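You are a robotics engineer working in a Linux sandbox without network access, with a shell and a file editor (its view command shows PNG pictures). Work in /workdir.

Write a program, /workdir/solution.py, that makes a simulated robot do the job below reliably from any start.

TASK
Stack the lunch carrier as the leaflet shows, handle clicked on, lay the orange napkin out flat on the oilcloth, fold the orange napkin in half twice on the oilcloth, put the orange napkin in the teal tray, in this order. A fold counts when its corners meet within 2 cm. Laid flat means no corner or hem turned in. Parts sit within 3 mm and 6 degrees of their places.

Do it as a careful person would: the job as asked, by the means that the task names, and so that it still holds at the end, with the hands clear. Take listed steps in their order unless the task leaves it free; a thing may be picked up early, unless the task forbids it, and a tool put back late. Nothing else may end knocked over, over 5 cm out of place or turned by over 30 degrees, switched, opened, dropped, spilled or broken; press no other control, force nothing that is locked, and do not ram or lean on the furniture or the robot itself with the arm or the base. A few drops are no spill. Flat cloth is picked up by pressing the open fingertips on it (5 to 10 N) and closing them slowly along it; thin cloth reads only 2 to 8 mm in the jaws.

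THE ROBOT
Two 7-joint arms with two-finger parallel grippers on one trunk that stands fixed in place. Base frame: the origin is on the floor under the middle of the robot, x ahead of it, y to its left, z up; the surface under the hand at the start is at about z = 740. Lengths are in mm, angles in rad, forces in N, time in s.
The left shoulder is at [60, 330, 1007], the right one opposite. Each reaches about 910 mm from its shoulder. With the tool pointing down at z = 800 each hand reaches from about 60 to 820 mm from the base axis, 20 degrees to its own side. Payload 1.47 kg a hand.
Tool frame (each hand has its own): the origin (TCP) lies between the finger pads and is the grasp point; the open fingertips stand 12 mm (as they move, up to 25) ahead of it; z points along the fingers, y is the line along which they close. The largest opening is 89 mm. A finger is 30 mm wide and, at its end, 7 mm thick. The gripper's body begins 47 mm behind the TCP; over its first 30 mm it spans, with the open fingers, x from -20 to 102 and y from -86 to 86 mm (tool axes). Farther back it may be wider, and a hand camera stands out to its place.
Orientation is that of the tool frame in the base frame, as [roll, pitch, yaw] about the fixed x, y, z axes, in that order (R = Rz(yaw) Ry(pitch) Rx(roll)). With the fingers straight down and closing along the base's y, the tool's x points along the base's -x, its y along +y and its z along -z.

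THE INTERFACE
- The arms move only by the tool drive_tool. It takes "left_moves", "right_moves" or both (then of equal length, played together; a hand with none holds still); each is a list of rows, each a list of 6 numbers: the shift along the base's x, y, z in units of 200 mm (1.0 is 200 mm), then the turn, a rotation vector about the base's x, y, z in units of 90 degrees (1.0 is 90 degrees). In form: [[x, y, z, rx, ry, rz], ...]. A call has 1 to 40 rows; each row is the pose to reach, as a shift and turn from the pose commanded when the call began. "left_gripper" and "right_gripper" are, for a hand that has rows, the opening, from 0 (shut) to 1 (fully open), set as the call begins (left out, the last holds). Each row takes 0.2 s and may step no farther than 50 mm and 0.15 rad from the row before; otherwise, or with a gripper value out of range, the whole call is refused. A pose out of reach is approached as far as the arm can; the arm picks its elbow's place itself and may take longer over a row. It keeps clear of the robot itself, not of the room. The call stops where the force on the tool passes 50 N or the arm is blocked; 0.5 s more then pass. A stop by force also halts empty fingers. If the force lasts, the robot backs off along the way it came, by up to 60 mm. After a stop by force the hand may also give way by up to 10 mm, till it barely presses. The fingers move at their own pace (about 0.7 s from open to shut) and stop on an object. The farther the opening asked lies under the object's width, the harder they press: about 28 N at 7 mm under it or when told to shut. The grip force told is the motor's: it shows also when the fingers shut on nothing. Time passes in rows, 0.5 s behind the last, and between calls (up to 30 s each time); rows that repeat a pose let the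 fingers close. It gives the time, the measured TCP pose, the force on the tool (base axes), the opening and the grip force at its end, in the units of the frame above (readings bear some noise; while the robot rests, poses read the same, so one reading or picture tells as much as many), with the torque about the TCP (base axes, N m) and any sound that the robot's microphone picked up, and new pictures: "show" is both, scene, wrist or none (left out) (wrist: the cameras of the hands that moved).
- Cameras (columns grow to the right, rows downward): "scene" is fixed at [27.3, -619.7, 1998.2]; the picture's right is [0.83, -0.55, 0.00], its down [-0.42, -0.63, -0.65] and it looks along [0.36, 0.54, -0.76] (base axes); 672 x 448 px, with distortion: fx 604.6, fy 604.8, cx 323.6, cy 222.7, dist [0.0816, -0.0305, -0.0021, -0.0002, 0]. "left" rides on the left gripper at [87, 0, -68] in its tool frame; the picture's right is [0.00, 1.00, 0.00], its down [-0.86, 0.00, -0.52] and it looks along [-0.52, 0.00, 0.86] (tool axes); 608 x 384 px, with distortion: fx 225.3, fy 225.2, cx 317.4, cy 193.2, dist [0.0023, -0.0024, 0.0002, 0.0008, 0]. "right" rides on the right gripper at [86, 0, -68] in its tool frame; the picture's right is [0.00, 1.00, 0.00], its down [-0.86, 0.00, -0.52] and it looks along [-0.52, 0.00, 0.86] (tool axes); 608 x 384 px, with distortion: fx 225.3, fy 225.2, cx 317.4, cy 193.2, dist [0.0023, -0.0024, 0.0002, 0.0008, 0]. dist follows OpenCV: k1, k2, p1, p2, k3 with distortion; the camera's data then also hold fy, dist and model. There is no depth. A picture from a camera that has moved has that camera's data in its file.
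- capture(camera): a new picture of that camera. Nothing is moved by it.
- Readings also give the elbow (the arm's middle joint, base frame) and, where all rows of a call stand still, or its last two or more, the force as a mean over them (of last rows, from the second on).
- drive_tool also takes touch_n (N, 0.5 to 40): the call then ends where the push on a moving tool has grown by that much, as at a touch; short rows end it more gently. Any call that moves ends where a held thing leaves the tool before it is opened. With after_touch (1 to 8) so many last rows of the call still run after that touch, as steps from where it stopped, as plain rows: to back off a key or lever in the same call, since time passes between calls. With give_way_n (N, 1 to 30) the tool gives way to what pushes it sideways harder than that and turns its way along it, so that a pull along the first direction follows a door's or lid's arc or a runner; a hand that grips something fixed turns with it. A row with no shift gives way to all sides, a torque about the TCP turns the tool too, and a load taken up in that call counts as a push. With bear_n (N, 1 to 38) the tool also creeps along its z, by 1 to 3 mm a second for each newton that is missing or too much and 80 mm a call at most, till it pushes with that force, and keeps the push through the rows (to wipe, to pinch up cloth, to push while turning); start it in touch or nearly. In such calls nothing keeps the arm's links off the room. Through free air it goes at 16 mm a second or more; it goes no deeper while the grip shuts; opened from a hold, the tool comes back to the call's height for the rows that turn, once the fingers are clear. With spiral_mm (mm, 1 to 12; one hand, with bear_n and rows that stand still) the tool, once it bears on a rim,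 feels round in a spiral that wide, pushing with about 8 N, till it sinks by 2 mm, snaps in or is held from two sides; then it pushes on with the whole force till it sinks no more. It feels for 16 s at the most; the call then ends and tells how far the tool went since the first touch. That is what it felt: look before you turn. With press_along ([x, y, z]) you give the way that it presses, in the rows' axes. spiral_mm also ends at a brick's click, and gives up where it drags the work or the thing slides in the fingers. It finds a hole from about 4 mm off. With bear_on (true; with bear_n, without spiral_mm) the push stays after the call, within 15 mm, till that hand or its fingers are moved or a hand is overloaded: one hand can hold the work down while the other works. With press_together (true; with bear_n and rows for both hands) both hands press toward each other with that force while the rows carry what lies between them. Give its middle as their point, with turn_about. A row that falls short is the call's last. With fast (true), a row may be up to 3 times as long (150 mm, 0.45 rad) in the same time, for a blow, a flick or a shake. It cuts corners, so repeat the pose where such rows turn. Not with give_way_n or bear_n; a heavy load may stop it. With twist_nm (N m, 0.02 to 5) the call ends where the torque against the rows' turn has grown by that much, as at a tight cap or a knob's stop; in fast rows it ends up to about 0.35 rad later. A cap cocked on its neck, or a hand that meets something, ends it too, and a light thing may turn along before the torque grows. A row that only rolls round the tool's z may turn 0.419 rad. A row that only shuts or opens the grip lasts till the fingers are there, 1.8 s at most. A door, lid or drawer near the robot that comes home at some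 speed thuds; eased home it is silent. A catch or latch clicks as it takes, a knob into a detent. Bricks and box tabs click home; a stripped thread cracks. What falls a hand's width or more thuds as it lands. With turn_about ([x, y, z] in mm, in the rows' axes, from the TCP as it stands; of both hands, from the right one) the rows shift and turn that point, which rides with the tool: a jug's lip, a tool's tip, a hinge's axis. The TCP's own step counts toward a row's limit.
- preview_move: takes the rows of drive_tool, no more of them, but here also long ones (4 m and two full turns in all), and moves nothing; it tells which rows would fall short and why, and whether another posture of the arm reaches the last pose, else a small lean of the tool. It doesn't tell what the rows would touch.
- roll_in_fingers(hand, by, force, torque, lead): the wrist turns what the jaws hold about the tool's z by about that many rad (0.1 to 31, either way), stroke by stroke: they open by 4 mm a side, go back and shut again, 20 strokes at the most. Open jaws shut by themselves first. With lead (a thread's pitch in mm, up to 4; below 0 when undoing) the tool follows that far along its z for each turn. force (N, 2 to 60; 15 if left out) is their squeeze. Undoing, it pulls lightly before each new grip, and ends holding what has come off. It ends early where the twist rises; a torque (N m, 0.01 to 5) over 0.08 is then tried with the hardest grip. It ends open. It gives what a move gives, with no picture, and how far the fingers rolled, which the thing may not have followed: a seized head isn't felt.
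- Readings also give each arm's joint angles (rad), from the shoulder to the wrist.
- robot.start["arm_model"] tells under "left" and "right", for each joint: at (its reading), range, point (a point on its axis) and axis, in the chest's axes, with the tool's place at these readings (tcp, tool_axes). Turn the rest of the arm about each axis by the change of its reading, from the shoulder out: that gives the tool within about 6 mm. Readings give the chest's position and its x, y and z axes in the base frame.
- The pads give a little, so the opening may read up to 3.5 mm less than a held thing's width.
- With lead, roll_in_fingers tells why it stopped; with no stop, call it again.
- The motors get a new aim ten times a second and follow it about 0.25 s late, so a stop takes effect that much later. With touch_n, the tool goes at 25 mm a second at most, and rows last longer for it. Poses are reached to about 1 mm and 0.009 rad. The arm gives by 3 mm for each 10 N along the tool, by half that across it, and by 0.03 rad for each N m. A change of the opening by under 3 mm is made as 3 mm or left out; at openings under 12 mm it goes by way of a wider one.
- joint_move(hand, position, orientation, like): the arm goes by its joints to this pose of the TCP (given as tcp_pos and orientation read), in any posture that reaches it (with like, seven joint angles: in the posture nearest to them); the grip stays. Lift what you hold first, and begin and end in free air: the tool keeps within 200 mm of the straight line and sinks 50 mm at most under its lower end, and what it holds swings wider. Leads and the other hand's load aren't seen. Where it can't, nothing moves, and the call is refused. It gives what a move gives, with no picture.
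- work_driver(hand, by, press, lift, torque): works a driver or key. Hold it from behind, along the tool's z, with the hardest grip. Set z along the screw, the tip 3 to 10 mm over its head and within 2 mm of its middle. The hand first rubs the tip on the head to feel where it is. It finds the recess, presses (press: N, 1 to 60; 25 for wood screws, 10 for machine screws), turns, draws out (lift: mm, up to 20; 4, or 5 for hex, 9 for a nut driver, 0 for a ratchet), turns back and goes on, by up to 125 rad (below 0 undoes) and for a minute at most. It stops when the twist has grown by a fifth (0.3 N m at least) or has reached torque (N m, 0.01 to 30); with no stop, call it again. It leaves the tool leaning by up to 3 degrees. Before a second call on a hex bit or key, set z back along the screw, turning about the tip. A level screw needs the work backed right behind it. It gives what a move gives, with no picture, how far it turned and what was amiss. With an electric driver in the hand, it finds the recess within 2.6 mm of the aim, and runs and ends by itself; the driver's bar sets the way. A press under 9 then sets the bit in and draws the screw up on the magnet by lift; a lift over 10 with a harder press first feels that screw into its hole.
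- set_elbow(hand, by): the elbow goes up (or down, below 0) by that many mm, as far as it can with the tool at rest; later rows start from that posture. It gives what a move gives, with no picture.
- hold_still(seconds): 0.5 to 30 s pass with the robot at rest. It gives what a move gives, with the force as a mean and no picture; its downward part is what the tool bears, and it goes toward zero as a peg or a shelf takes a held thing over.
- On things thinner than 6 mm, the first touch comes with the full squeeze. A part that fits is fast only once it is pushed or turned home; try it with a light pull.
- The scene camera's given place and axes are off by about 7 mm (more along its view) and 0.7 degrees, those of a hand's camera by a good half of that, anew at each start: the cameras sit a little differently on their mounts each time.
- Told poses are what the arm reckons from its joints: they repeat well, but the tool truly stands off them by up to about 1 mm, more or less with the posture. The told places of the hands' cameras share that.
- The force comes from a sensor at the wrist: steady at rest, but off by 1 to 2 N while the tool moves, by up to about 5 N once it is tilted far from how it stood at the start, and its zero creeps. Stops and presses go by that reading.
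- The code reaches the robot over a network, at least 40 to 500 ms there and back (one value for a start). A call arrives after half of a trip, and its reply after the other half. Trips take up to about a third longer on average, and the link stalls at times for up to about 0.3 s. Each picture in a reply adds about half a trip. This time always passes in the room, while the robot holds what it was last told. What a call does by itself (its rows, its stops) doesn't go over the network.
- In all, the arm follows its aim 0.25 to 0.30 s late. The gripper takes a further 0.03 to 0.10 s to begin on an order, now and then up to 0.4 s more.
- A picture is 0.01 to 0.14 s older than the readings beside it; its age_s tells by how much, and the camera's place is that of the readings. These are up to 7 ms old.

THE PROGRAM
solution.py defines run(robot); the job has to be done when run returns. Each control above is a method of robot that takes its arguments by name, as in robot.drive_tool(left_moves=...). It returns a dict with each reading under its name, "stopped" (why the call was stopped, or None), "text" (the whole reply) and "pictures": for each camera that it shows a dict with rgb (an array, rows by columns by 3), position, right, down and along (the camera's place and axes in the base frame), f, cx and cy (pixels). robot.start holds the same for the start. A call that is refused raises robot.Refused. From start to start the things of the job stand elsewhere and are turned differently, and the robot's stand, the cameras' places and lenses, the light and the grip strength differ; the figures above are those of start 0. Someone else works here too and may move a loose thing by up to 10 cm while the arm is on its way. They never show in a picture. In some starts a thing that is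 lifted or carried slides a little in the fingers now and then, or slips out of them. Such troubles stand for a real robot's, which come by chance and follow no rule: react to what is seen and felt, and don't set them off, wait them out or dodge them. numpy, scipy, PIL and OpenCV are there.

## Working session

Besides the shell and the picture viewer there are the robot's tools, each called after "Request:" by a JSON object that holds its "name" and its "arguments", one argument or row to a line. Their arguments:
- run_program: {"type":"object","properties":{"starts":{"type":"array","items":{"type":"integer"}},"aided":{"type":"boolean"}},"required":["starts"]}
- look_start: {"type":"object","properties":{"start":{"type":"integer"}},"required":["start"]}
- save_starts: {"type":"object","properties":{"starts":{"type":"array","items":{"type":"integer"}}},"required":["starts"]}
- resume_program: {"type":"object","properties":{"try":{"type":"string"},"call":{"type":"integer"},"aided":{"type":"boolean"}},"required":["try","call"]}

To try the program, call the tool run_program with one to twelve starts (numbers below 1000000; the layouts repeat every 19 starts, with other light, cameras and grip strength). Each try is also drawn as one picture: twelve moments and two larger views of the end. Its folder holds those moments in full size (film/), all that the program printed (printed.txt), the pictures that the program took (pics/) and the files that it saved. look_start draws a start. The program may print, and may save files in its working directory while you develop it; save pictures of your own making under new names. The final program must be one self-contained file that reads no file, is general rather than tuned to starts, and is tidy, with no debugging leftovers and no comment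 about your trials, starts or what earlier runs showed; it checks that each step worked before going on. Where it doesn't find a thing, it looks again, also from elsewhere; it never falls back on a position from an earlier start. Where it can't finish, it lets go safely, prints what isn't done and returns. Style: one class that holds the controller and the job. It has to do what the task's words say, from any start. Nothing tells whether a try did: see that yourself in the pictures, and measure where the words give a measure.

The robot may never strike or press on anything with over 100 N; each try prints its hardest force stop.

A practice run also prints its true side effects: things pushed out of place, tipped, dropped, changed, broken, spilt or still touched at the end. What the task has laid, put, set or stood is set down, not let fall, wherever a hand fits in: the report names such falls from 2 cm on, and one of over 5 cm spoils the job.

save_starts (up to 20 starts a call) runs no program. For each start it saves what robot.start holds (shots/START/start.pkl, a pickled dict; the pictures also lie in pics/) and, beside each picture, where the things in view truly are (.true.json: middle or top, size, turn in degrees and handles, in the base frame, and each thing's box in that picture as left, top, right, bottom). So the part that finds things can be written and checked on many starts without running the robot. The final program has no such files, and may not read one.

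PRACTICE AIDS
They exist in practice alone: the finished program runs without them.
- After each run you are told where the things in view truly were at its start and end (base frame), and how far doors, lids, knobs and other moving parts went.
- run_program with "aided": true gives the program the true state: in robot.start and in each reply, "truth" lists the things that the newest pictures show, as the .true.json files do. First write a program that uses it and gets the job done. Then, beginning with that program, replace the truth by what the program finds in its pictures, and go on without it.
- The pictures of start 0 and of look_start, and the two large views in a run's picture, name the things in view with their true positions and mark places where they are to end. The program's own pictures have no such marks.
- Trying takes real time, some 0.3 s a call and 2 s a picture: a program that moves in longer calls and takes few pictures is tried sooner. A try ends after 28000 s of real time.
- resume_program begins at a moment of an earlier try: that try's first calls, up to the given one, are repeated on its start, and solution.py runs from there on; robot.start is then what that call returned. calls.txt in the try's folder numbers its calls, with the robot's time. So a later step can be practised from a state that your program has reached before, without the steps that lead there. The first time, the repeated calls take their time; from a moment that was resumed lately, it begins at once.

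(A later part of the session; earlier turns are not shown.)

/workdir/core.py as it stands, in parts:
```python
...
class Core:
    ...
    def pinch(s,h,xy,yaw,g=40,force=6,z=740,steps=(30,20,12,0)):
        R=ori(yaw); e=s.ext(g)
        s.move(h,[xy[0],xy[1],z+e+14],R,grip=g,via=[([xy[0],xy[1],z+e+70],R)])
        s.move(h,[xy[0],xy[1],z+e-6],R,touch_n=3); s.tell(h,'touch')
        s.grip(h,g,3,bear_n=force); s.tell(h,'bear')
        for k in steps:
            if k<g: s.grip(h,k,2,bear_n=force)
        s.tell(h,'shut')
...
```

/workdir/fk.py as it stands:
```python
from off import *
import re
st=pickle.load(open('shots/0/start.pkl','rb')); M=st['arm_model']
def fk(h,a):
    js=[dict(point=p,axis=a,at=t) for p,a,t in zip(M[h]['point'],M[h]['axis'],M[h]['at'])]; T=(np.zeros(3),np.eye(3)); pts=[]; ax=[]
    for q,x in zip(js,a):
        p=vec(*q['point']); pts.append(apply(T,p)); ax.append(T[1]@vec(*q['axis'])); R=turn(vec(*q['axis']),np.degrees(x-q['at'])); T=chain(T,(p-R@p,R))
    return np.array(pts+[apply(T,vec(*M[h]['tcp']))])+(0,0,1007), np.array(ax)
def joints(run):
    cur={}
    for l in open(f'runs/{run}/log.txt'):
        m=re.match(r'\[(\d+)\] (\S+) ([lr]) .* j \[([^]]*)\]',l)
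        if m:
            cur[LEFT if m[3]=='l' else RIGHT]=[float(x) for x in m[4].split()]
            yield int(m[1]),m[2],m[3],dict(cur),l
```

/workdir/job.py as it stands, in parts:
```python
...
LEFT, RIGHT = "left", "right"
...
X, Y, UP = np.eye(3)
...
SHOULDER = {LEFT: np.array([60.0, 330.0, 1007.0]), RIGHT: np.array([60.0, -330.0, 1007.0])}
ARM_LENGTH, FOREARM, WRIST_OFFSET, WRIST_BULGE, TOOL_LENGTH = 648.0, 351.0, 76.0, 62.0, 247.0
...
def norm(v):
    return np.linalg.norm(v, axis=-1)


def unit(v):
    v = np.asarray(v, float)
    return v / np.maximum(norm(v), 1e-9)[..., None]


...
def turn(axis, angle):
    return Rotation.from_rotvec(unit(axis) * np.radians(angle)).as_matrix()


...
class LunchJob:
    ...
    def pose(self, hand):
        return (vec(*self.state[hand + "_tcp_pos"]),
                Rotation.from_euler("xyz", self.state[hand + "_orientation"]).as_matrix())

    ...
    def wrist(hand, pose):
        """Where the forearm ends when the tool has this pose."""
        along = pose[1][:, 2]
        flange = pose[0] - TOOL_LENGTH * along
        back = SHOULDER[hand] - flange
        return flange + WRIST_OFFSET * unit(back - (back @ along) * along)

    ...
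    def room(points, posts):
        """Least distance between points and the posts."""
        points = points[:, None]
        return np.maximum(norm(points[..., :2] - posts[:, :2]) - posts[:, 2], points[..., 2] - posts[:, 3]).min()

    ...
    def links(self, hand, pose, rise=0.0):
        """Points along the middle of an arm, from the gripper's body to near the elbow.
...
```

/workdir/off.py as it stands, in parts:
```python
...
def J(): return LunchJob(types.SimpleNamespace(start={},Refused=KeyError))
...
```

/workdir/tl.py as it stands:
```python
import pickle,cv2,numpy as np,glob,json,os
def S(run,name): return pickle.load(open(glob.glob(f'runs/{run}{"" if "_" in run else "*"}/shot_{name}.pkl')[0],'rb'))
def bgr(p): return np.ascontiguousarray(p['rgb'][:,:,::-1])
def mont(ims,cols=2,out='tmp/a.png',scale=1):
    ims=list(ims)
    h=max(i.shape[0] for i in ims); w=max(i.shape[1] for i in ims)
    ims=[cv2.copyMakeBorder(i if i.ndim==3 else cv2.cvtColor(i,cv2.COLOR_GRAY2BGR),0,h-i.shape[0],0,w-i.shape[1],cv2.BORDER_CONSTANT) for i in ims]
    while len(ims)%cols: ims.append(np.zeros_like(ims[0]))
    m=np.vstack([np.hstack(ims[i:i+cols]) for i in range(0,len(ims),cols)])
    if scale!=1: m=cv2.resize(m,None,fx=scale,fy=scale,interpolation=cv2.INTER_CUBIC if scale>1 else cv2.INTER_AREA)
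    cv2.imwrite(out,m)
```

```bash
cd /workdir; cat src/50*; python t44.py; cat rp.py off.py
```

```text
    # ---------------------------------------------------------------- picking and placing

    def posts(self, without=None):
        """What stands on the table, as rows of x, y, radius and top of upright cylinders."""
        rows = []
        for name, pose in self.parts.items():
            if name == CARRIER:
                top = POT_HEIGHT + TIER * (self.tiers() - 1)
                own = [(0, 0, POT_RADIUS, top + 8 * (LID in self.stack)), (0, SOCKET_OFFSET, 10, SOCKET_HEIGHT)]
                own += [(x, 0, *size) for x in (ROD_OFFSET, -ROD_OFFSET) for size in ((3, ROD_HEIGHT), (15, top - 8))]
                own += [(x, 0, 12, HANDLE_FOOT + 30) for x in range(-68, 69, 17)] * (HANDLE in self.stack)
                own += [(0, SOCKET_OFFSET, 24, 160)] * (SPOON in self.stack)
            elif name in (RED, YELLOW):
                own = [(x, 0, 14, 46) for x in (ROD_OFFSET, -ROD_OFFSET)]
                own += [(0, 0, POT_RADIUS, POT_HEIGHT)] * (name != without)
            else:
                continue
            rows += [(*apply(pose, (x, y, 0))[:2], radius, TABLE + top) for x, y, radius, top in own]
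        return np.array(rows)

    @staticmethod
    def room(points, posts):
        """Least distance between points and the posts."""
        points = points[:, None]
        return np.maximum(norm(points[..., :2] - posts[:, :2]) - posts[:, 2], points[..., 2] - posts[:, 3]).min()

    def clearance(self, pose, gap, posts):
        """Least distance between the gripper at a pose and the posts."""
        return self.room(apply(pose, self.hand_model(gap)[1]), posts)

    def ease(self, hand, pose):
        """How comfortably an arm takes a pose; below zero it can't."""
        return min(self.spare_reach(hand, pose) / 2, (self.spare_twist(hand, pose) - 10) / 2)

    def clear_for(self, hand):
        """Park the other hand if it is over the work."""
        other = OTHER[hand]
        if self.pose(other)[0][1] * np.sign(SHOULDER[other][1]) < 450:
            self.park(other)

    def take(self, name, choose, gap, widths):
        """Pick a part up with the grasp that choose offers; returns the hand that holds it."""
        self.search(name)
        for _ in range(5):
            hand, planned = choose(None)
            self.clear_for(hand)
            above = self.within_reach(hand, shifted(planned, 110 * UP))
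            self.travel(hand, above, gap=gap)
            view = self.look(hand)
            if not (self.track(name, view, 0.75) or self.spot(name, view)):
                self.search(name, hand)
                continue
            for neighbour in set(self.parts) & {CARRIER, RED, YELLOW} - {name}:
                self.notice(neighbour, view)
            grasp = choose((hand, planned))[1]
            if norm(grasp[0] - planned[0]) < 12 and angle_between(grasp[1], planned[1]) < 10:
                break
        else:
            raise RuntimeError(f"the {name} doesn't stay put")
        back = -grasp[1][:, 2]
        self.go(hand, self.within_reach(hand, shifted(grasp, 70 * back)), shifted(grasp, 30 * back), step=25, rest=1)
        if self.move(hand, grasp, touch_n=6, rest=1) and self.error(hand, grasp) > 4:
            raise RuntimeError(f"the fingers met something over the {name}")
        self.set_gap(hand, 0, 2)
        if not widths[0] < self.gap(hand) < widths[1]:
            self.set_gap(hand, gap, 2)
            raise RuntimeError(f"the fingers didn't close on the {name}")
        found = self.parts.pop(name)
        self.held[hand] = SimpleNamespace(name=name, pose=chain(inverse(self.pose(hand)), found), origin=found, gap=gap)
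        self.go(hand, shifted(self.pose(hand), 15 * UP), step=8)
        return hand

    def best_grasp(self, name, candidates, gap, planned):
        """Of (grasp, pose at the carrier, merit), the one with most room and reach; a planned one is kept to."""
        posts, options = self.posts(name), []
        for grasp, over, merit in candidates:
            room = self.clearance(grasp, gap, posts) - 2
            for hand in planned[:1] if planned else OTHER:
                ease = max(self.ease(hand, pose) for pose in over)
                margin = min(room, self.ease(hand, grasp), ease, 10)
                bonus = merit + (hand == RIGHT) + min(ease, 40) / 20
                if planned:
                    bonus -= angle_between(grasp[1], planned[1][1]) / 2 + norm(grasp[0] - planned[1][0]) / 8
                options.append((margin + bonus + 30 * min(margin, 0), margin, hand, grasp))
        _, margin, hand, grasp = max(options, key=lambda option: option[0])
        if margin < -1 and not planned:
            raise RuntimeError(f"no hand can get at the {name}")
        return hand, grasp

    def gauge(self, hand, views, freedom):
        """Measure how the hand's load sits in the fingers; it may have slid down and tipped in them."""
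        held, tool = self.held[hand], self.pose(hand)
        outline, best = SHAPES[held.name], (0, None)
        for slip in SLIPS:
            for spans in ((4, 3, 2), (8, 5, 3, 2), (20, 14, 9, 5, 3, 2)):
                pose = self.fit_shape(views, chain(nudged(tool, slip), held.pose), outline, freedom, spans)
                support = self.support(views, pose, outline, 1.5)
                if support > best[0] + 0.04:
                    best = support, pose
            if best[0] > 0.82:
                break
        if best[0] < 0.68:
            raise RuntimeError(f"the {held.name} isn't in the fingers as it should be")
        held.pose = chain(inverse(tool), best[1])

    def tool_for(self, hand, pose):
        """The tool pose that brings the hand's load to a pose."""
        return chain(pose, inverse(self.held[hand].pose))

    def let_go(self, hand):
        """Open the fingers and draw them back off the load."""
        self.set_gap(hand, self.held[hand].gap, 2)
        self.held[hand] = None
        pose = self.pose(hand)
        self.go(hand, *(self.within_reach(hand, shifted(pose, -back * pose[1][:, 2])) for back in (20, 40, 60)))

    def set_down(self, hand, pose):
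        """Lower the hand's load, from close above, to a pose on the table, and let go."""
        self.parts[self.held[hand].name] = pose
        self.lower(hand, shifted(pose, 20 * UP), pose)
        self.let_go(hand)

    def put_back(self, hand):
        """Set the hand's load down where it came from, if it is still in the fingers."""
        held = self.held[hand]
        self.parts[held.name] = held.origin
        if self.gap(hand) > 0.5:
            self.clear_for(hand)
            self.travel(hand, self.tool_for(hand, shifted(held.origin, 60 * UP)), CARRY_HEIGHT)
            self.set_down(hand, held.origin)
        self.held[hand] = None

    # ---------------------------------------------------------------- stacking the carrier

    def seat(self, height, angle=0.0):
        """The pose of a part whose foot is at a height over the carrier's, turned by an angle against it."""
        return chain(self.parts[CARRIER], (height * UP, turn(UP, angle)))

    def line_up(self, hand, measure):
        """Hold the load over the carrier and measure both; returns the angle at which it is to go on."""
        for _ in range(3):
            overs = {angle: self.tool_for(hand, self.seat(ROD_HEIGHT + 12, angle)) for angle in (0, 180)}
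            angle = max(overs, key=lambda a: min(self.ease(hand, shifted(overs[a], -20 * UP)), 25)
                        - angle_between(overs[a][1], self.pose(hand)[1]) / 90)
            over = self.within_reach(hand, overs[angle])
            self.clear_for(hand)
            self.travel(hand, over, CARRY_HEIGHT)
            view = self.look(hand)
            measure(view)
            if self.track(CARRIER, view, 0.5):
                return angle
            self.travel(hand, self.within_reach(hand, shifted(over, 20 * UP - 60 * over[1][:, 0])), CARRY_HEIGHT)
            if self.track(CARRIER, self.look(hand), 0.5):
                self.travel(hand, over, CARRY_HEIGHT)
                return angle
            self.search(CARRIER, OTHER[hand])
        raise RuntimeError("the carrier doesn't stay put")

    def lower(self, hand, start, end):
        """Lower the load from one pose toward another till it touches; returns how far above that it is then."""
        ready = self.tool_for(hand, start)
        if self.pose(hand)[0][2] > ready[0][2] + 20:
            self.go(hand, shifted(ready, 15 * UP), step=20)
        self.go(hand, ready, step=8, rest=2)
        self.settle(hand, ready)
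        self.move(hand, self.tool_for(hand, shifted(end, -6 * UP)), touch_n=4, step=8)
        return self.height_over(hand, end)

    def height_over(self, hand, pose):
        return chain(self.pose(hand), self.held[hand].pose)[0][2] - pose[0][2]

    def feel_in(self, hand, end, radius):
        """Push the load, which has touched short of its end pose, on lightly; on a rim, let it feel its way."""
        for search in ({}, {"spiral_mm": radius}):
            if self.height_over(hand, end) > 3:
                self.drive(**{hand + "_moves": [[0.0] * 6] * 8}, bear_n=7, press_along=[0, 0, -1], **search)

    def put_on(self, hand, start, foot, measure):
        """Lower the load onto the carrier from one height of its foot to another, and let go there."""
        for _ in range(2):
            angle = self.line_up(hand, measure)
            end = self.seat(foot, angle)
            if self.lower(hand, self.seat(start, angle), end) < 15:
                self.feel_in(hand, end, 3)
            if abs(self.height_over(hand, end)) <= 3:
                return self.let_go(hand)
        raise RuntimeError(f"the {self.held[hand].name} doesn't go down onto the carrier")

    def pot_grasp(self, name, planned):
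        """A pinch on the pot's wall, best at right angles to its ears."""
        candidates = []
        for angle in np.arange(0, 360, 7.5):
            for side in (90, -90):
                local = 52.5 * toward(angle) + (POT_HEIGHT + 5) * UP, facing(angle + side)
                overs = [chain(self.seat(ROD_HEIGHT - 25, flip), local) for flip in (0, 180)]
                candidates.append((chain(self.parts[name], local), overs, 3 * abs(toward(angle)[1])))
        return self.best_grasp(name, candidates, POT_GAP, planned)

    def put_pot(self, name):
        hand = self.take(name, lambda planned: self.pot_grasp(name, planned), POT_GAP, (0.5, 10))
        self.put_on(hand, ROD_HEIGHT - 38, TIER * self.tiers(),
                    lambda view: self.gauge(hand, [view], (3, 3, 3, 4, 4, 3)))

    def lid_grasp(self, planned):
        """A pinch on the knob, from above."""
        grasps = [(self.parts[LID][0] + 38.5 * UP, facing(yaw)) for yaw in range(0, 360, 10)]
        overs = [chain(self.seat(ROD_HEIGHT + 48), (0 * UP, facing(yaw))) for yaw in (0, 180)]
        candidates = [(grasp, overs, -angle_between(grasp[1], facing(160)) / 60) for grasp in grasps]
        return self.best_grasp(LID, candidates, 44, planned)

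    def put_lid(self):
        hand = self.take(LID, self.lid_grasp, 44, (14, 26))
        held = self.held[hand]
        held.pose = held.pose[0], held.pose[1] @ turn(UP, heading(held.pose[1][0]))
        self.put_on(hand, 3 * TIER + 16, 3 * TIER, lambda view: self.gauge(hand, [view], (2, 2, 2, 3, 3, 0.01)))

    def handle_grasp(self, planned):
        """A pinch across the bar, best upright and in its middle; if it lies, off its middle to clear the knob."""
        pose, candidates = self.parts[HANDLE], []
        standing = pose[1][2, 2] > 0.7
        offsets = (0, -22, 22, -44, 44) if standing else (-34, 34)
        for offset, flip, lean in product(offsets, (0, 180), (0, -12, 12, -24, 24)):
            rotation = turn(pose[1][:, 0], lean) @ facing(heading(pose[1][:, 0]) + flip)
            grasp = apply(pose, (offset, 0, 22)) - (12 if standing else 18 + abs(lean) / 4) * rotation[:, 2], rotation
            overs = [chain(self.seat(ROD_HEIGHT, angle), chain(inverse(pose), grasp)) for angle in (0, 180)]
            candidates.append((grasp, [grasp] if lean else overs, -abs(lean) - abs(offset) / 10))
        return self.best_grasp(HANDLE, candidates, 34, planned)

    def gauge_handle(self, hand):
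        """Let the other camera look down on a handle that is held from the side: a slide would take it off the rods."""
        if self.pose(hand)[1][2, 2] > -0.5:
            watcher, height = OTHER[hand], CARRY_HEIGHT + 90
            above = self.lookout(watcher, self.seat(ROD_HEIGHT)[0] - 50 * X, height, facing(180, 17))
            self.travel(watcher, above, height, gap=0)
            self.gauge(hand, [self.look(watcher)], (6, 6, 0.1, 0.1, 0.1, 6))
            self.park(watcher)

    def put_handle(self):
        """Set the handle on the rods; one that only a leaning hand can get at is first moved clear of the carrier."""
        hand = self.take(HANDLE, self.handle_grasp, 30, (10, 24))
        self.sounds = ""
        away = self.tilt(self.pose(hand))
        if norm(away) > 0.1:
            self.set_down(hand, shifted(self.held[hand].origin, 40 * unit(away)))
            hand = self.take(HANDLE, self.handle_grasp, 30, (10, 24))
        self.put_on(hand, ROD_HEIGHT + 6, HANDLE_FOOT + 2, lambda _: self.gauge_handle(hand))

    def click_handle(self):
        """Press on the handle with the shut fingers till its catch is heard."""
        self.search(CARRIER)
        for offset in (0, 45, -45):
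            options = [(hand, chain(self.seat(HANDLE_FOOT + 30 + self.tip_length(0), angle), (offset * X, DOWN)))
                       for hand in OTHER for angle in (0, 180)]
            hand, top = max(options, key=lambda option: min(self.ease(*option), 20) + (option[0] == RIGHT)
                            - angle_between(option[1][1], self.pose(option[0])[1]) / 360)
            self.clear_for(hand)
            self.travel(hand, shifted(top, 15 * UP), gap=0)
            if not self.move(hand, shifted(top, -4 * UP), touch_n=5, step=5):
                raise RuntimeError("the handle isn't where it was seen")
            self.set_gap(hand, 0, 12, bear_n=36, press_along=[0, 0, -1])
            self.go(hand, shifted(top, 30 * UP), step=15)
            if self.has_clicked():
                return

    def has_clicked(self):
        return "snap" in self.sounds or "click" in self.sounds

    def spoon_grasp(self, _planned):
        """A pinch on the grip with the camera toward the bowl, leaning a little toward the carrier's free side."""
        pose = self.parts[SPOON]
        along = pose[1][:, 2]
        lean = 6 * np.sign(np.cross(UP, self.parts[CARRIER][0] - pose[0]) @ along)
        rotation = turn(along, lean) @ facing(heading(along) + 180)
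        return RIGHT, (apply(pose, 40 * UP) - 21.5 * rotation[:, 2], rotation)

    def hand_over_spoon(self):
        """The right hand stands the spoon upright in the air, and the left one takes it by the bowl."""
        self.travel(RIGHT, shifted(SPOON_WATCH, (0, 90, 30)))
        self.gauge(RIGHT, [self.look(RIGHT)], (3, 3, 3, 4, 4, 0.01))
< truncated lines 281-293 >
..., 50, 2)
        self.held[RIGHT] = None
        self.go(RIGHT, SPOON_WATCH, rest=2)

    def gauge_spoon(self):
        """Let both cameras measure how the spoon hangs from the left hand."""
        upright = SPOON_WATCH[0] + (0, 112, -10), np.eye(3)
        self.travel(LEFT, self.tool_for(LEFT, upright), 1110)
        if self.error(RIGHT, SPOON_WATCH) > 5:
            self.travel(RIGHT, SPOON_WATCH)
        self.gauge(LEFT, [self.look(LEFT), self.look(RIGHT)], (25, 25, 5, 12, 12, 0.01))
        self.park(RIGHT)

    def spoon_is_in(self):
        """Whether the left camera sees the green grip go into the socket's mouth."""
        points = apply(self.parts[CARRIER], [(0, SOCKET_OFFSET, SOCKET_HEIGHT + z) for z in (4, 10, -30, -37)])
        red, _, _ = self.tints(self.colours(self.look(LEFT), points)[0])
        return list(red < -0.3) == [True, True, False, False]

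    def spoon_seat(self, rise):
        return chain(self.parts[CARRIER], (vec(0, SOCKET_OFFSET, SPOON_FOOT + rise), np.eye(3)))

    def insert_spoon(self):
        """Lower the spoon from over the socket; returns whether it is seen to have gone in."""
        if self.lower(LEFT, self.spoon_seat(SOCKET_HEIGHT + 3), self.spoon_seat(0)) > 10:
            self.feel_in(LEFT, self.spoon_seat(0), 5)
        return self.height_over(LEFT, self.spoon_seat(0)) < 15 and self.spoon_is_in()

    def put_spoon(self):
        """Stand the spoon in the socket, bowl up; if no socket shows under it, try the carrier's other side."""
        self.take(SPOON, self.spoon_grasp, 20, (6, 14))
        self.hand_over_spoon()
        for _ in range(4):
            self.gauge_spoon()
            over = self.tool_for(LEFT, self.spoon_seat(SOCKET_HEIGHT + 15))
            along = self.parts[CARRIER][1][:, 0]
            beside = shifted(over, 130 * along * np.sign(along @ (SHOULDER[LEFT] - over[0])))
            self.travel(LEFT, shifted(beside, 160 * UP), over[0][2] + 160)
            if not self.track(CARRIER, self.look(LEFT), 0.45):
                self.search(CARRIER)
                self.park(RIGHT)
                continue
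            self.go(LEFT, beside, over, step=30, rest=2)
            view = self.look(LEFT)
            self.track(CARRIER, view, 0.45)
            if self.socket_marks(view, self.parts[CARRIER]).mean() < 0.35:
                self.parts[CARRIER] = self.seat(0, 180)
            elif self.insert_spoon():
                return self.let_go(LEFT)
            self.go(LEFT, (at_height(self.pose(LEFT)[0], over[0][2]), over[1]), beside, step=30)
        raise RuntimeError("the spoon doesn't go into its socket")

    def sits(self, name):
        """Look whether a part is in its place on the carrier, and note it if so."""
        self.stack.append(name)
        places = self.around(CARRIER) + SEARCH_VIEWS * (name not in self.parts)
        if self.attempt(lambda: self.glance(CARRIER, RIGHT, places)):
            self.parts.pop(name, None)
        else:
            self.stack.pop()
        return name in self.stack

    def stack_carrier(self):
        """Put the parts on in the leaflet's order, and check each before the next."""
        for name in (CARRIER, YELLOW):
            self.search(name)
        for name, put in ((RED, lambda: self.put_pot(RED)), (YELLOW, lambda: self.put_pot(YELLOW)),
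                          (LID, self.put_lid), (HANDLE, self.put_handle)):
            self.achieve(f"the {name} isn't on the carrier", put, lambda: self.sits(name))
        self.achieve("the handle isn't clicked on", self.click_handle, self.has_clicked)
        self.achieve("the spoon isn't in its socket", self.put_spoon,
                     lambda: SPOON not in self.parts and self.spoon_is_in())
        self.stack.append(SPOON)
touch_down/follow_steps [[297.0, -171.0, 1091.0], [489.0, 96.0, 966.0], [489.0, 96.0, 966.0], [548.0, 176.0, 894.0], [653.0, 184.0, 787.0]] ax6 [-0.7  -0.12 -0.7 ] model [456. 104. 935.]
lay/touch_down [[296.0, -164.0, 1080.0], [490.0, 101.0, 955.0], [490.0, 101.0, 955.0], [549.0, 183.0, 884.0], [657.0, 193.0, 780.0]] ax6 [-0.68 -0.14 -0.72] model [457. 109. 923.]
rub/press [[296.0, -163.0, 1078.0], [490.0, 101.0, 951.0], [490.0, 101.0, 951.0], [548.0, 183.0, 880.0], [656.0, 194.0, 777.0]] ax6 [-0.67 -0.15 -0.72] model [458. 108. 918.]
release/follow_steps [[295.0, -162.0, 1078.0], [489.0, 102.0, 951.0], [489.0, 102.0, 951.0], [548.0, 184.0, 880.0], [656.0, 195.0, 777.0]] ax6 [-0.67 -0.15 -0.72] model [458. 108. 918.]
release/follow_steps [[266.0, -184.0, 1164.0], [469.0, 103.0, 1169.0], [469.0, 103.0, 1169.0], [548.0, 184.0, 1119.0], [656.0, 195.0, 1015.0]] ax6 [-0.68  0.24 -0.69] model [ 447.  118. 1148.]
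left 2246 swivel [-43. -25.  -4.  -0.   3.  48. 167.] wrist err [ 10.  48.  76. 111.]
right 1101 swivel [-52. -49. -29. -18. -10.  41.  56.] wrist err [19. 35. 45. 47.]
def rep(f,a,b):
    f=f if '/' in f or f.endswith('.py') else __import__('glob').glob(f'src/{f}*')[0]
    s=open(f).read(); assert s.count(a)==1,(f,a,s.count(a)); open(f,'w').write(s.replace(a,b))
def sub(f,a,b,new):
    f=f if '/' in f or f.endswith('.py') else __import__('glob').glob(f'src/{f}*')[0]
    s=open(f).read(); i=s.index(a); k=s.index(b,i) if b else len(s); open(f,'w').write(s[:i]+new+s[k:])
from tl import *
import subprocess,types,glob as G
open('job.py','w').write(''.join(open(f).read() for f in sorted(G.glob('src/*.py'))))
from job import *
np.set_printoptions(precision=2,suppress=True,linewidth=170)
def J(): return LunchJob(types.SimpleNamespace(start={},Refused=KeyError))
def VW(j,s,h):
    j.state.update(s['state']); return j.make_view(h,s['pic'])
def img(v): return np.ascontiguousarray(v.image[:,:,::-1]).clip(0,255).astype(np.uint8)
def calib(run):
    j=J(); si=[]
    for n in 'calL0 calL1 calL2 calR0 calR1 calR2 survey car red yel'.split():
        v=VW(j,S(run,n),LEFT if 'L' in n else RIGHT); r=j.camera_from_dots(v)
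        if r: si.append((v,*r))
    j.solve_mounts(si); j.si=si; return j
import os
def cal(run):
    f=f'tmp/cal_{run}.pkl'
    if not os.path.exists(f):
        j=calib(run); pickle.dump((j.mount,j.oilcloth),open(f,'wb'))
    j=J(); j.mount,j.oilcloth=pickle.load(open(f,'rb')); return j
def over(j,v,pose,sh,half=90,k=3,centre=None,span=1.5):
    _,px,n,seen=j.trace(v,pose,sh); h=j.edge_hits(v,pose,sh,span)
    u=j.project(v,apply(pose,sh.edges[:,:3].mean(0)) if centre is None else centre); u=np.clip(u,0,[608,384]); x0,y0=int(u[0])-half,int(u[1])-half
    im=cv2.copyMakeBorder(img(v),300,300,300,300,0)[y0+300:y0+300+2*half,x0+300:x0+300+2*half]
    im=cv2.resize(im,None,fx=k,fy=k,interpolation=cv2.INTER_CUBIC)
    for p,s,w in zip((px-[x0,y0]+.5)*k-.5,seen,h.weight):
        if s: cv2.circle(im,(int(round(p[0])),int(round(p[1]))),1,(0,255,0) if w>.5 else (255,0,255),-1)
    return im
RUNS=[f'007_start{k}' for k in (4,8,12,13,15,16,25,28)]
def TR(run): return pickle.load(open(f'runs/{run}/truth.pkl','rb'))
@lru_cache(None)
def gains(d):
    j=J()
    for n in range(12):
        if os.path.exists(f'{d}/shot_{n:03d}.pkl'):
            s=pickle.load(open(f'{d}/shot_{n:03d}.pkl','rb')); j.state.update(s['state']); j.make_view(s['hand'],s['pic'])
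    return j.gains
def L(run,n):
    s=pickle.load(open(glob.glob(f'runs/{run}{"" if "_" in run else "*"}/shot_{n:03d}.pkl')[0],'rb')); j=J(); vars(j).update(s['memory']); j.state.update(s['state']); j.shot=s; j.edge=j.edge or (j.oilcloth[0][0]-240 if j.oilcloth else 300)
    if n>12 and not j.gains: j.gains=gains(glob.glob(f'runs/{run}{"" if "_" in run else "*"}')[0])
    return j,j.make_view(s['hand'],s['pic'])
def film(run,ns,cols=3,scale=1,**k):
    ims=[]
    for n in ns:
        j,v=L(run,n); im=bgr(j.shot['pic']); cv2.putText(im,f"{n} {v.hand[0]} {j.shot['who'][-40:]}",(5,378),0,0.5,(0,0,255),1); ims.append(im)
    mont(ims,cols,scale=scale,**k)
def top(j,v,x=(280,800),y=(-60,660),outline=True,truth=True,z=TABLE+2):
    spots,col,seen=j.top_view(v,z)
    a=np.ascontiguousarray(col[...,::-1].clip(0,255).astype(np.uint8))
    c=j.cloth_in(v) if outline else None
    if c:
        for p in c.outline[::2]: a[int((p[0]-280)/2),int((p[1]+460)/2)]=(255,0,0)
    a=np.ascontiguousarray(a[(x[0]-280)//2:(x[1]-280)//2,(y[0]+460)//2:(y[1]+460)//2][::-1,::-1])
    t={t['name']:t for t in j.shot.get('truth') or []}.get('orange napkin')
    if truth and t:
        for k,p in enumerate(t['own_corners']):
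            u=(int((y[1]-p[1])/2),int((x[1]-p[0])/2)); cv2.circle(a,u,3,(0,255,0),1); cv2.putText(a,str(k),(u[0]+3,u[1]-3),0,0.4,(0,80,0),1)
    return a
def shots(run,key=''):
    out=[]
    for f in sorted(glob.glob(f'runs/{run}/shot_*.pkl')):
        if key in pickle.load(open(f,'rb'))['who']: out.append(int(f[-7:-4]))
    return out
def tops(runs,key,cols=None,scale=1,skip=0,**k):
    rows=[[top(*L(r,n),**k) for n in shots(r,key)[skip:]] for r in runs]
    w=cols or max(map(len,rows)); ims=[]
    for row in rows: ims+=row+[np.zeros((1,1,3),np.uint8)]*(-len(row)%w)
    mont(ims,w,scale=scale)
def crops(run,ns,cols=4,box=(170,130,440,330),scale=1.6):
    ims=[]
    for n in ns:
        j,v=L(run,n); im=np.ascontiguousarray(bgr(j.shot['pic'])[box[1]:box[3],box[0]:box[2]]); cv2.putText(im,f"{n}{v.hand[0]}",(3,12),0,0.4,(255,0,0),1); ims.append(im)
    mont(ims,cols,scale=scale)
def scenes(run,ns=None,cols=3,box=(130,60,400,330),scale=2):
    fs=sorted(glob.glob(f'runs/{run}/pics/*scene.png')); fs=fs if ns is None else [fs[n] for n in ns]
    mont([cv2.imread(f)[box[1]:box[3],box[0]:box[2]] for f in fs],cols,scale=scale)
def parse(j,v,x=(280,780),y=(20,560),k=1.5,z=TABLE+2,label=''):
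    sp=grid(np.arange(x[1],x[0],-2/k),np.arange(y[1],y[0],-2/k),z); col,_=j.colours(v,sp); a=np.ascontiguousarray(col[...,::-1].clip(0,255).astype(np.uint8))
    P=lambda p:(int(round((y[1]-p[1])*k/2)),int(round((x[1]-p[0])*k/2)))
    c=j.cloth_in(v,z)
    if c:
        for p in c.outline[::2]: cv2.circle(a,P(p),0,(255,0,0))
        for n,f in enumerate(j.facets(c)):
            for (i,m),s in f.items():
                cv2.circle(a,P(s[0]),2,(0,0,0),-1)
                for key in ((i+1,m),(i,m+1)):
                    if key in f: cv2.line(a,P(s[0]),P(f[key][0]),[(0,0,0),(160,0,0),(0,120,0),(160,0,160)][n%4])
        for h in j.hems(c):
            cv2.polylines(a,[np.array([P(p) for p in h.points])],False,(255,0,255) if h.true>0.7 else (0,0,255),2 if h.true>0.4 else 1)
            for e,ok in zip((0,-1),h.corners):
                if ok>0.5: cv2.circle(a,P(h.points[e]),5,(255,0,255),1)
    t={t['name']:t for t in j.shot.get('truth') or []}.get('orange napkin')
    for n,p in enumerate(t['own_corners'] if t else []): cv2.circle(a,P(p),2,(0,255,0) if p[2]<743 else (255,255,0),-1)
    cv2.putText(a,label+('' if c and c.whole else ' cut'),(3,12),0,0.45,(255,255,255),1)
    return a
def seq(runs,key='see_napkin',cols=9,k=0.8,skip=0,upto=99,x=(280,760),y=(-210,330)):
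    ims=[]
    for r in runs:
        ns=shots(r,key); ns=[n for n in ns if n+1 not in ns or L(r,n+1)[0].state['time_s']-L(r,n)[0].state['time_s']>15][skip:upto]; row=[]
        for n in ns:
            j,v=L(r,n); oy=j.oilcloth[0][1]; ox=j.oilcloth[0][0]-540; a=parse(j,v,x=(x[0]+ox,x[1]+ox),y=(oy+y[0],oy+y[1]),k=k,label=f'{r[9:]}:{n} {getattr(j,"kind","")[:5]}'); row.append(a)
        ims+=row+[np.zeros((1,1,3),np.uint8)]*(-len(row)%cols)
    mont(ims,cols)
def zoom(items,cols=4,k=2.6,x=(-215,185),y=(-160,220),over=False):
    ims=[]
    for r,n in items:
        j,v=L(r,n); O=j.oilcloth[0]; xx=(O[0]+x[0],O[0]+x[1]); yy=(O[1]+y[0],O[1]+y[1])
        if over: ims.append(parse(j,v,x=xx,y=yy,k=k,label=f'{r}:{n}')); continue
        v.image=j.shot['pic']['rgb'].astype(np.float32)
        sp=grid(np.arange(xx[1],xx[0],-2/k),np.arange(yy[1],yy[0],-2/k),TABLE+2); col,_=j.colours(v,sp); a=np.ascontiguousarray((1.25*col[...,::-1]).clip(0,255).astype(np.uint8))
        t={t['name']:t for t in j.shot.get('truth') or []}.get('orange napkin')
        for p in t['own_corners'] if t else []: cv2.circle(a,(int((yy[1]-p[1])*k/2),int((xx[1]-p[0])*k/2)),2,(0,255,0) if p[2]<742 else (255,255,0),-1)
        cv2.putText(a,f'{r}:{n} {getattr(j,"kind","")} {getattr(j,"note","")}',(3,12),0,0.45,(255,255,255),1); ims.append(a)
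    mont(ims,cols)
def recs(run):
    out=[]
    for l in open(f'runs/{run}/log.txt'):
        if ' REC ' in l:
            p=[x.strip() for x in l.split(' REC ')[1].split('|')]; out.append(dict(run=run,tag=p[0],kind=p[1],note=p[2],open=float(p[3].split()[1]),shot=int(p[4].split()[1])))
    return out
def after(r):
    """the last picture of the look that follows a record"""
    n=r['shot']; t=L(r['run'],n)[0].state['time_s']
    while os.path.exists(f"runs/{r['run']}/shot_{n+1:03d}.pkl") and L(r['run'],n+1)[0].state['time_s']-t<9: n+=1
    return n
def tiles(rs,cols=6,k=1.6,x=(-235,175),y=(-165,225),name='tmp/a.png'):
    ims=[]
    for r in rs:
        if r is None: ims.append(np.zeros((1,1,3),np.uint8)); continue
        j,v=L(r['run'],after(r)); O=j.oilcloth[0]; xx=(O[0]+x[0],O[0]+x[1]); yy=(O[1]+y[0],O[1]+y[1])
        v.image=j.shot['pic']['rgb'].astype(np.float32)
        sp=grid(np.arange(xx[1],xx[0],-2/k),np.arange(yy[1],yy[0],-2/k),TABLE+2); col,_=j.colours(v,sp); col*=150/np.percentile(col[...,0],80); a=np.ascontiguousarray((1.15*col[...,::-1]).clip(0,255).astype(np.uint8))
        t={t['name']:t for t in j.shot.get('truth') or []}.get('orange napkin')
        for p in t['own_corners'] if t else []: cv2.circle(a,(int((yy[1]-p[1])*k/2),int((xx[1]-p[0])*k/2)),2,(0,255,0) if p[2]<742 else (255,255,0),-1)
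        cv2.putText(a,f"{r['run'][9:]}:{r['tag']} {r['open']} {r['kind'][-12:]} {r['note'][:18]}",(2,11),0,0.38,(255,255,255),1); ims.append(a)
    mont(ims,cols)
def allrecs(n): return [r for d in sorted(glob.glob(f'runs/{n}_*')) for r in recs(d[5:])]
def close(items,k=2.6,half=150,cols=6):
    ims=[]
    for r,n in items:
        j,v=L(r,n); t={t['name']:t for t in j.shot.get('truth') or []}.get('orange napkin'); m=np.array(t['centre']) if t else j.napkin
        v.image=j.shot['pic']['rgb'].astype(np.float32); xx=(m[0]-half,m[0]+half); yy=(m[1]-half,m[1]+half)
        sp=grid(np.arange(xx[1],xx[0],-2/k),np.arange(yy[1],yy[0],-2/k),TABLE+5); col,_=j.colours(v,sp); a=np.ascontiguousarray((1.2*col[...,::-1]).clip(0,255).astype(np.uint8))
        for p in t['own_corners'] if t else []: cv2.circle(a,(int((yy[1]-p[1])*k/2),int((xx[1]-p[0])*k/2)),2,(0,255,0) if p[2]<743 else (255,255,0),-1)
        cv2.putText(a,f'{r}:{n}',(3,12),0,0.45,(255,255,255),1); ims.append(a)
    mont(ims,min(cols,len(ims)))
def story(r,wrist=(),scene=slice(None),cols=4,box=(150,100,330,235),k=2.4):
    ims=[]
    for f in sorted(glob.glob(f'runs/{r}/pics/*scene.png'))[scene]: ims.append(cv2.resize(cv2.imread(f)[box[1]:box[3],box[0]:box[2]],None,fx=k,fy=k,interpolation=cv2.INTER_CUBIC))
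    for n in wrist:
        j,v=L(r,n); ims.append(cv2.resize(bgr(j.shot['pic'])[90:360,130:490],None,fx=1.2,fy=1.2,interpolation=cv2.INTER_CUBIC))
    mont(ims,cols)
```

```bash
cd /workdir; cat > t45.py <<'E'
from off import *
j=J()
A=np.load('tmp/arms.npy')
def raised(hand,pose,sw=0,it=1):
    along=pose[1][:,2]; flange=pose[0]-TOOL_LENGTH*along; w=j.wrist(hand,pose)
    for _ in range(it):
        back=SHOULDER[hand]-w
        c=(FOREARM**2+back@back-(ARM_LENGTH-FOREARM)**2)/(2*FOREARM*norm(back)); bend=np.arccos(min(c,1))
        f=turn(back,sw)@turn(np.cross(back,UP),np.degrees(bend))@unit(back)
        e=w+FOREARM*f-flange
        w=flange+76*unit(e-(e@along)*along)
    return w,f
for r,H in ((0,LEFT),(1,RIGHT)):
    a=A[A[:,0]==r][::3]
    for sw in (0,-18,18):
      for it in (1,3):
        e=[norm(raised(H,(x[4:7],x[7:16].reshape(3,3)),sw,it)[0]-x[16:19]) for x in a]
        print(H,sw,it,np.percentile(e,(50,90,99,100)).round())
plan,posts=pickle.load(open('tmp/p107.pkl','rb'))
p=plan.pinch[RIGHT]; print(p[0],j.wrist(RIGHT,p),[raised(RIGHT,p,s,i)[0] for s in (0,-18,-30) for i in (1,3)])
print(j.room(j.links(RIGHT,p),posts)-46, j.room(np.array([[489,96,966.]]),posts),j.room(np.array([[490,101,951.]]),posts), posts.round())
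print(j.links(RIGHT,p).round())
E
python t45.py; sed -n 1,200p src/80* | head -150
```

```text
left 0 1 [  8.  27.  85. 152.]
left 0 3 [  8.  27.  87. 151.]
left -18 1 [ 16.  33. 100. 151.]
left -18 3 [ 18.  34. 102. 150.]
left 18 1 [ 19.  38.  67. 115.]
left 18 3 [ 21.  39.  68. 149.]
right 0 1 [19. 34. 49. 56.]
right 0 3 [19. 33. 51. 57.]
right -18 1 [11. 28. 64. 66.]
right -18 3 [11. 29. 65. 68.]
right 18 1 [24. 40. 54. 56.]
right 18 3 [24. 41. 55. 59.]
[652.97 184.64 767.05] [456.55 104.14 914.45] [array([471.12,  97.07, 928.45]), array([472.47,  96.72, 929.76]), array([474.79,  96.23, 932.04]), array([475.87,  96.05, 933.11]), array([475.9 ,  96.05, 933.13]), array([476.82,  95.92, 934.05])]
9.884979637586497 31.233382200253082 31.134851330316565 [[533.  23.  56. 898.]
 [613.  24.  10. 785.]
 [533. -45.   3. 931.]
 [533. -45.  15. 882.]
 [532.  91.   3. 931.]
 [532.  91.  15. 882.]
 [532.  91.  12. 947.]
 [532.  74.  12. 947.]
 [532.  57.  12. 947.]
 [533.  40.  12. 947.]
 [533.  23.  12. 947.]
 [533.   6.  12. 947.]
 [533. -11.  12. 947.]
 [533. -28.  12. 947.]
 [533. -45.  12. 947.]
 [613.  24.  24. 900.]]
[[ 547.  177.  873.]
 [ 512.  174.  908.]
 [ 479.  172.  942.]
 [ 457.  104.  914.]
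 [ 430.   75.  921.]
 [ 403.   46.  927.]
 [ 377.   17.  933.]
 [ 350.  -13.  939.]
 [ 323.  -42.  946.]
 [ 297.  -71.  952.]
 [ 270. -100.  958.]
 [ 417.  133.  877.]
 [ 387.  100.  884.]
 [ 357.   67.  891.]
 [ 330.   38.  897.]]

    # ---------------------------------------------------------------- finding the napkin and the tray

    def look_down(self, target, height=1075):
        """A picture from the left hand, straight above a place."""
        self.clear_for(LEFT)
        return self.look_at(LEFT, at_height(target, TABLE) - (height - 670) / 3 * X, height, facing(180, 17), gap=0)

    def find_edge(self):
        """Find how far ahead the table begins: at the first sharp change of colour before the oilcloth."""
        border = self.oilcloth[0] - OILCLOTH_HALF[0] * X
        xs = border[0] - np.arange(10, 160)
        spots = grid(xs, border[1] + np.arange(-150, 190, 4), TABLE)
        colours, seen = self.colours(self.look_down(border + 20 * Y), spots)
        tints = np.stack(self.tints(colours), -1) * (1, 1, 0.5)
        steps = np.median(norm(ndimage.gaussian_filter1d(tints, 2, axis=0, order=1)) * ndimage.binary_erosion(
            seen, np.ones((13, 1)), border_value=1), 1)
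        peaks = (steps == ndimage.maximum_filter(steps, 7)) & (steps > max(0.25 * steps.max(), 0.016))
        if not peaks.any():
            raise RuntimeError("the table's edge wasn't found")
        self.edge = xs[peaks][0]

    def teal_patches(self, view):
        spots, colours, seen = self.top_view(view, TABLE + TRAY_HEIGHT)
        red, blue, _ = self.tints(colours)
        return [spots[blob] for blob in self.blobs(seen & (red < -0.45) & (abs(blue) < 0.25), 1500)]

    def spot_tray(self, view):
        """Take the tray's place from a picture; returns whether all of its rim shows."""
        for patch in self.teal_patches(view):
            middle, size, angle = cv2.minAreaRect(patch[:, :2].astype(np.float32))
            if abs(np.subtract(size, 2 * TRAY_HALF)).max() < 14:
                self.tray = vec(*middle, TABLE), turn(UP, wrap(angle, 90))
                return True
        return False

    def find_tray(self):
        places = [self.oilcloth[0] + (x, y, 0) for x, y in ((150, 300), (0, 400), (150, 100), (-50, 200))]
        if not any(self.spot_tray(self.look_down(place)) for place in ([self.tray[0]] if self.tray else []) + places):
            raise RuntimeError("the tray wasn't found")

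    def in_tray(self, points, margin=0.0):
        return (abs(apply(inverse(self.tray), points)[..., :2]) < TRAY_HALF - margin).all(-1)

    def see_napkin(self):
        """Look at the whole napkin from above, and note it if the carrier or the tray shows elsewhere."""
        places = [self.oilcloth[0] + (x, y, 0)
                  for x, y in ((-80, 300), (-20, 20), (-100, 450), (150, 300), (-100, -200))]
        for target in ([] if self.napkin is None else [self.napkin]) + places:
            for height in (1100, 1110, 1150):
                view = self.look_down(target, height)
                self.unwind(LEFT, self.pose(LEFT))
                self.notice(CARRIER, view)
                cloth = self.cloth_in(view)
                if not cloth:
                    break
                target = self.napkin = (cloth.outline.min(0) + cloth.outline.max(0)) / 2
                if cloth.whole or height == 1150:
                    if any(self.in_tray(patch, -8).mean() < 0.95 for patch in self.teal_patches(view)[:1]):
                        self.attempt(self.find_tray)
                    return cloth
        raise RuntimeError("the napkin wasn't found")

    # ---------------------------------------------------------------- spreading the napkin

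    @staticmethod
    def grip(point, closing, opening=PINCH_GAP, sliding=True):
        """A pinch at a point; a hand that slides along its closing direction keeps the finger on that side in place."""
        point = at_height(point, TABLE)
        return SimpleNamespace(point=point, angle=heading(closing), opening=opening,
                               held=point + sliding * opening / 2 * unit(closing))

    def is_sound(self, cloth, grip):
        """Whether both fingers would come down on cloth, and not where a pinch has just failed."""
        return (grip.point[0] > self.edge + 28 and all(norm(grip.point - miss) > 12 for miss in self.misses)
                and self.cover(cloth, grip.point + np.outer((-23, 0, 23), toward(grip.angle))).min() > 0.5)

    def hem_grip(self, hem, mark, slant):
        """A pinch so far along a hem that closes across it (slant 0), or along it (90) or against it (-90)."""
        before, point, after = np.transpose([np.interp(mark + vec(-30, 0, 30), hem.marks, row) for row in hem.points.T])
        along = unit(after - before)
        inward = np.cross(UP, along)
        grip = self.grip(point + (13 if slant else 29) * inward, turn(UP, -slant) @ inward)
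        grip.mark, grip.depth = mark + (grip.held - grip.point) @ along, (grip.held - point) @ inward
        return grip

    def tip_grips(self, cloth):
        """Pinches at the points where the napkin's outline stands out, the sharpest first."""
        angles, inward = self.bends(cloth)
        tips = np.nonzero((angles == ndimage.minimum_filter(angles, 15, mode="wrap")) & (angles < 175))[0]
        options = [[self.grip(cloth.outline[k] + depth * inward[k], inward[k]) for depth in (38, 54)]
                   for k in tips[np.argsort(angles[tips])]]
        return [grip for grips in options for grip in [grip for grip in grips if self.is_sound(cloth, grip)][:1]]

    def hem_holds(self, cloth):
        """Pairs of pinches on a hem, the most promising first.

        Sense is 1 if the napkin keeps its side up when it is laid away from the robot, and -1 if toward it.
        Outboard is how much of the hem is taken to lie beyond the right hand.
        """
        holds = []
        for hem in self.hems(cloth):
            length, sense = hem.marks[-1], 1 if abs(wrap(heading(hem.along) - 52)) < 83 else -1
            merit = 60 * hem.true + 30 * sense + min(40 + 15 * self.touches, 160) * (self.chance.random() - 0.5)
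            if self.last_held is not None and norm(hem.points.mean(0) - self.last_held) < 70:
                merit -= 60
            for a, b, slant_a, slant_b in product(*2 * [(30, 45, 70, 105, 140)], *2 * [(0, 90)]):
                if length - a - b < 95 + (slant_a + slant_b) / 3:
                    continue
                grips = self.hem_grip(hem, a, slant_a), self.hem_grip(hem, length - b, -slant_b)
                corners = hem.corners * (vec(a, b) < 50)
                gain = ((length - a - b) * (0.5 + hem.true / 2) + 50 * corners.sum() - (slant_a + slant_b) / 2
                        + 70 * (corners.min() == 1 and length > NAPKIN - 15))
                if merit + gain > 80 and all(self.is_sound(cloth, grip) for grip in grips):
                    holds.append(SimpleNamespace(merit=merit + gain, grips=dict(zip((RIGHT, LEFT), grips[::sense])),
                                                 sense=sense, outboard=np.where(corners, (a, b), 45)[::sense][0]))
        return sorted(holds, key=lambda hold: -hold.merit)

    def beside_carrier(self, x, room, limits):
        """A place so far ahead of the oilcloth's middle and so far left of the carrier, within limits either way."""
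        posts, middle = self.posts(), self.oilcloth[0]
        return middle + (x, np.clip((posts[:, 1] + posts[:, 2]).max() + room - middle[1], *limits), 0)

    def plan_hem_lay(self, hold):
        """Plan a lay by a hem that leaves the napkin as near to the oilcloth's middle as the arms allow."""
        right, left = hold.grips[RIGHT], hold.grips[LEFT]
        span, depth = abs(left.mark - right.mark) - 2, (left.depth + right.depth) / 2
        offset = hold.sense * (NAPKIN / 2 - depth), hold.outboard + (span - NAPKIN) / 2, 0
        for x in (-20, -45, -62, -78, -110) if hold.sense > 0 else (-20, -45):
            end, drop = self.beside_carrier(x, 205, (-15, 28)) + offset, NAPKIN - depth + 20
            way = self.over_edge(end, drop) if hold.sense > 0 else self.in_a_sweep(end, -X, drop)
            plan = self.plan_lay(hold.grips, way, span)
            if plan:
                return plan
        return None

    def plan_tip_lay(self, grips):
        """Plan a lay by any two pinches, which are drawn apart while the napkin hangs."""
        span, posts = norm(grips[0].held - grips[1].held), self.obstacles()
        end = at_height((self.edge + 215, self.beside_carrier(0, 85, (-150, -90))[1] + span / 2), TABLE)
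        for right, left in sorted((grips, grips[::-1]), key=lambda pair: norm(pair[0].point - SHOULDER[RIGHT])):
            plan = (abs(wrap(heading(left.point - right.point) - 70)) < 100
                    and self.plan_lay({RIGHT: right, LEFT: left}, self.over_edge(end, 280), span))
            if plan:
                plan.stretch = max(330 - span, 0)
                stretched = [shifted(plan.landing[-1][LEFT], (30, share * plan.stretch, 0)) for share in (0.5, 1)]
                if all(self.is_clear(LEFT, pose, PINCH_GAP, posts) for pose in stretched):
                    return plan
        return None
```

```bash
cd /workdir; cat > t45.py <<'E'
from off import *
j=J()
A=np.load('tmp/arms.npy')
def raised(hand,pose,sw=0,ex=0):
    along=pose[1][:,2]; flange=pose[0]-TOOL_LENGTH*along; w=j.wrist(hand,pose)
    back=SHOULDER[hand]-w
    c=(FOREARM**2+back@back-(ARM_LENGTH-FOREARM)**2)/(2*FOREARM*norm(back)); bend=np.arccos(min(c,1))
    f=turn(back,sw)@turn(np.cross(back,UP),np.degrees(bend)+ex)@unit(back)
    w=flange+76*unit(f-(f@along)*along)
    return w,f
for r,H in ((0,LEFT),(1,RIGHT)):
    a=A[A[:,0]==r][::3]
    for sw in (0,-18):
      for ex in (0,8,14):
        e=[norm(raised(H,(x[4:7],x[7:16].reshape(3,3)),sw,ex)[0]-x[16:19]) for x in a]
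        print(H,sw,ex,np.percentile(e,(50,90,99,100)).round())
plan,posts=pickle.load(open('tmp/p107.pkl','rb'))
p=plan.pinch[RIGHT]; print(p[0],j.wrist(RIGHT,p),[raised(RIGHT,p,s,i)[0] for s in (0,-18) for i in (0,8,14)])
E
python t45.py; cat t41.py
```

```text
left 0 0 [  7.  27.  93. 145.]
left 0 8 [  7.  27. 110. 139.]
left 0 14 [  8.  30. 134. 148.]
left -18 0 [ 20.  39. 114. 151.]
left -18 8 [ 26.  47. 129. 149.]
left -18 14 [ 33.  55. 137. 148.]
right 0 0 [19. 33. 53. 60.]
right 0 8 [18. 33. 58. 66.]
right 0 14 [19. 34. 67. 76.]
right -18 0 [10. 30. 70. 74.]
right -18 8 [ 7. 36. 78. 86.]
right -18 14 [ 7. 43. 85. 95.]
[652.97 184.64 767.05] [456.55 104.14 914.45] [array([476.54,  95.96, 933.77]), array([487.84,  96.12, 945.05]), array([497.53,  99.05, 954.94]), array([480.72,  95.63, 937.91]), array([491.66,  96.95, 948.92]), array([499.82, 100.16, 957.3 ])]
from un import *
import sys
for k in sys.argv[1:]:
    r=k; j,ls=naps(r); out=[]
    for n,c,v in ls:
        s=j.sheet(c); on=j.on_oilcloth(c.outline,-3).all()
        out.append(('%.1f'%s.flaw if s else '.' if c.share>0.6 else '2' if on and j.is_folded(c,1) else '3' if on and j.is_folded(c,2) else ',')+'*'*bool(s and not on))
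    print(k[-3:],' '.join(out),flush=True)
```

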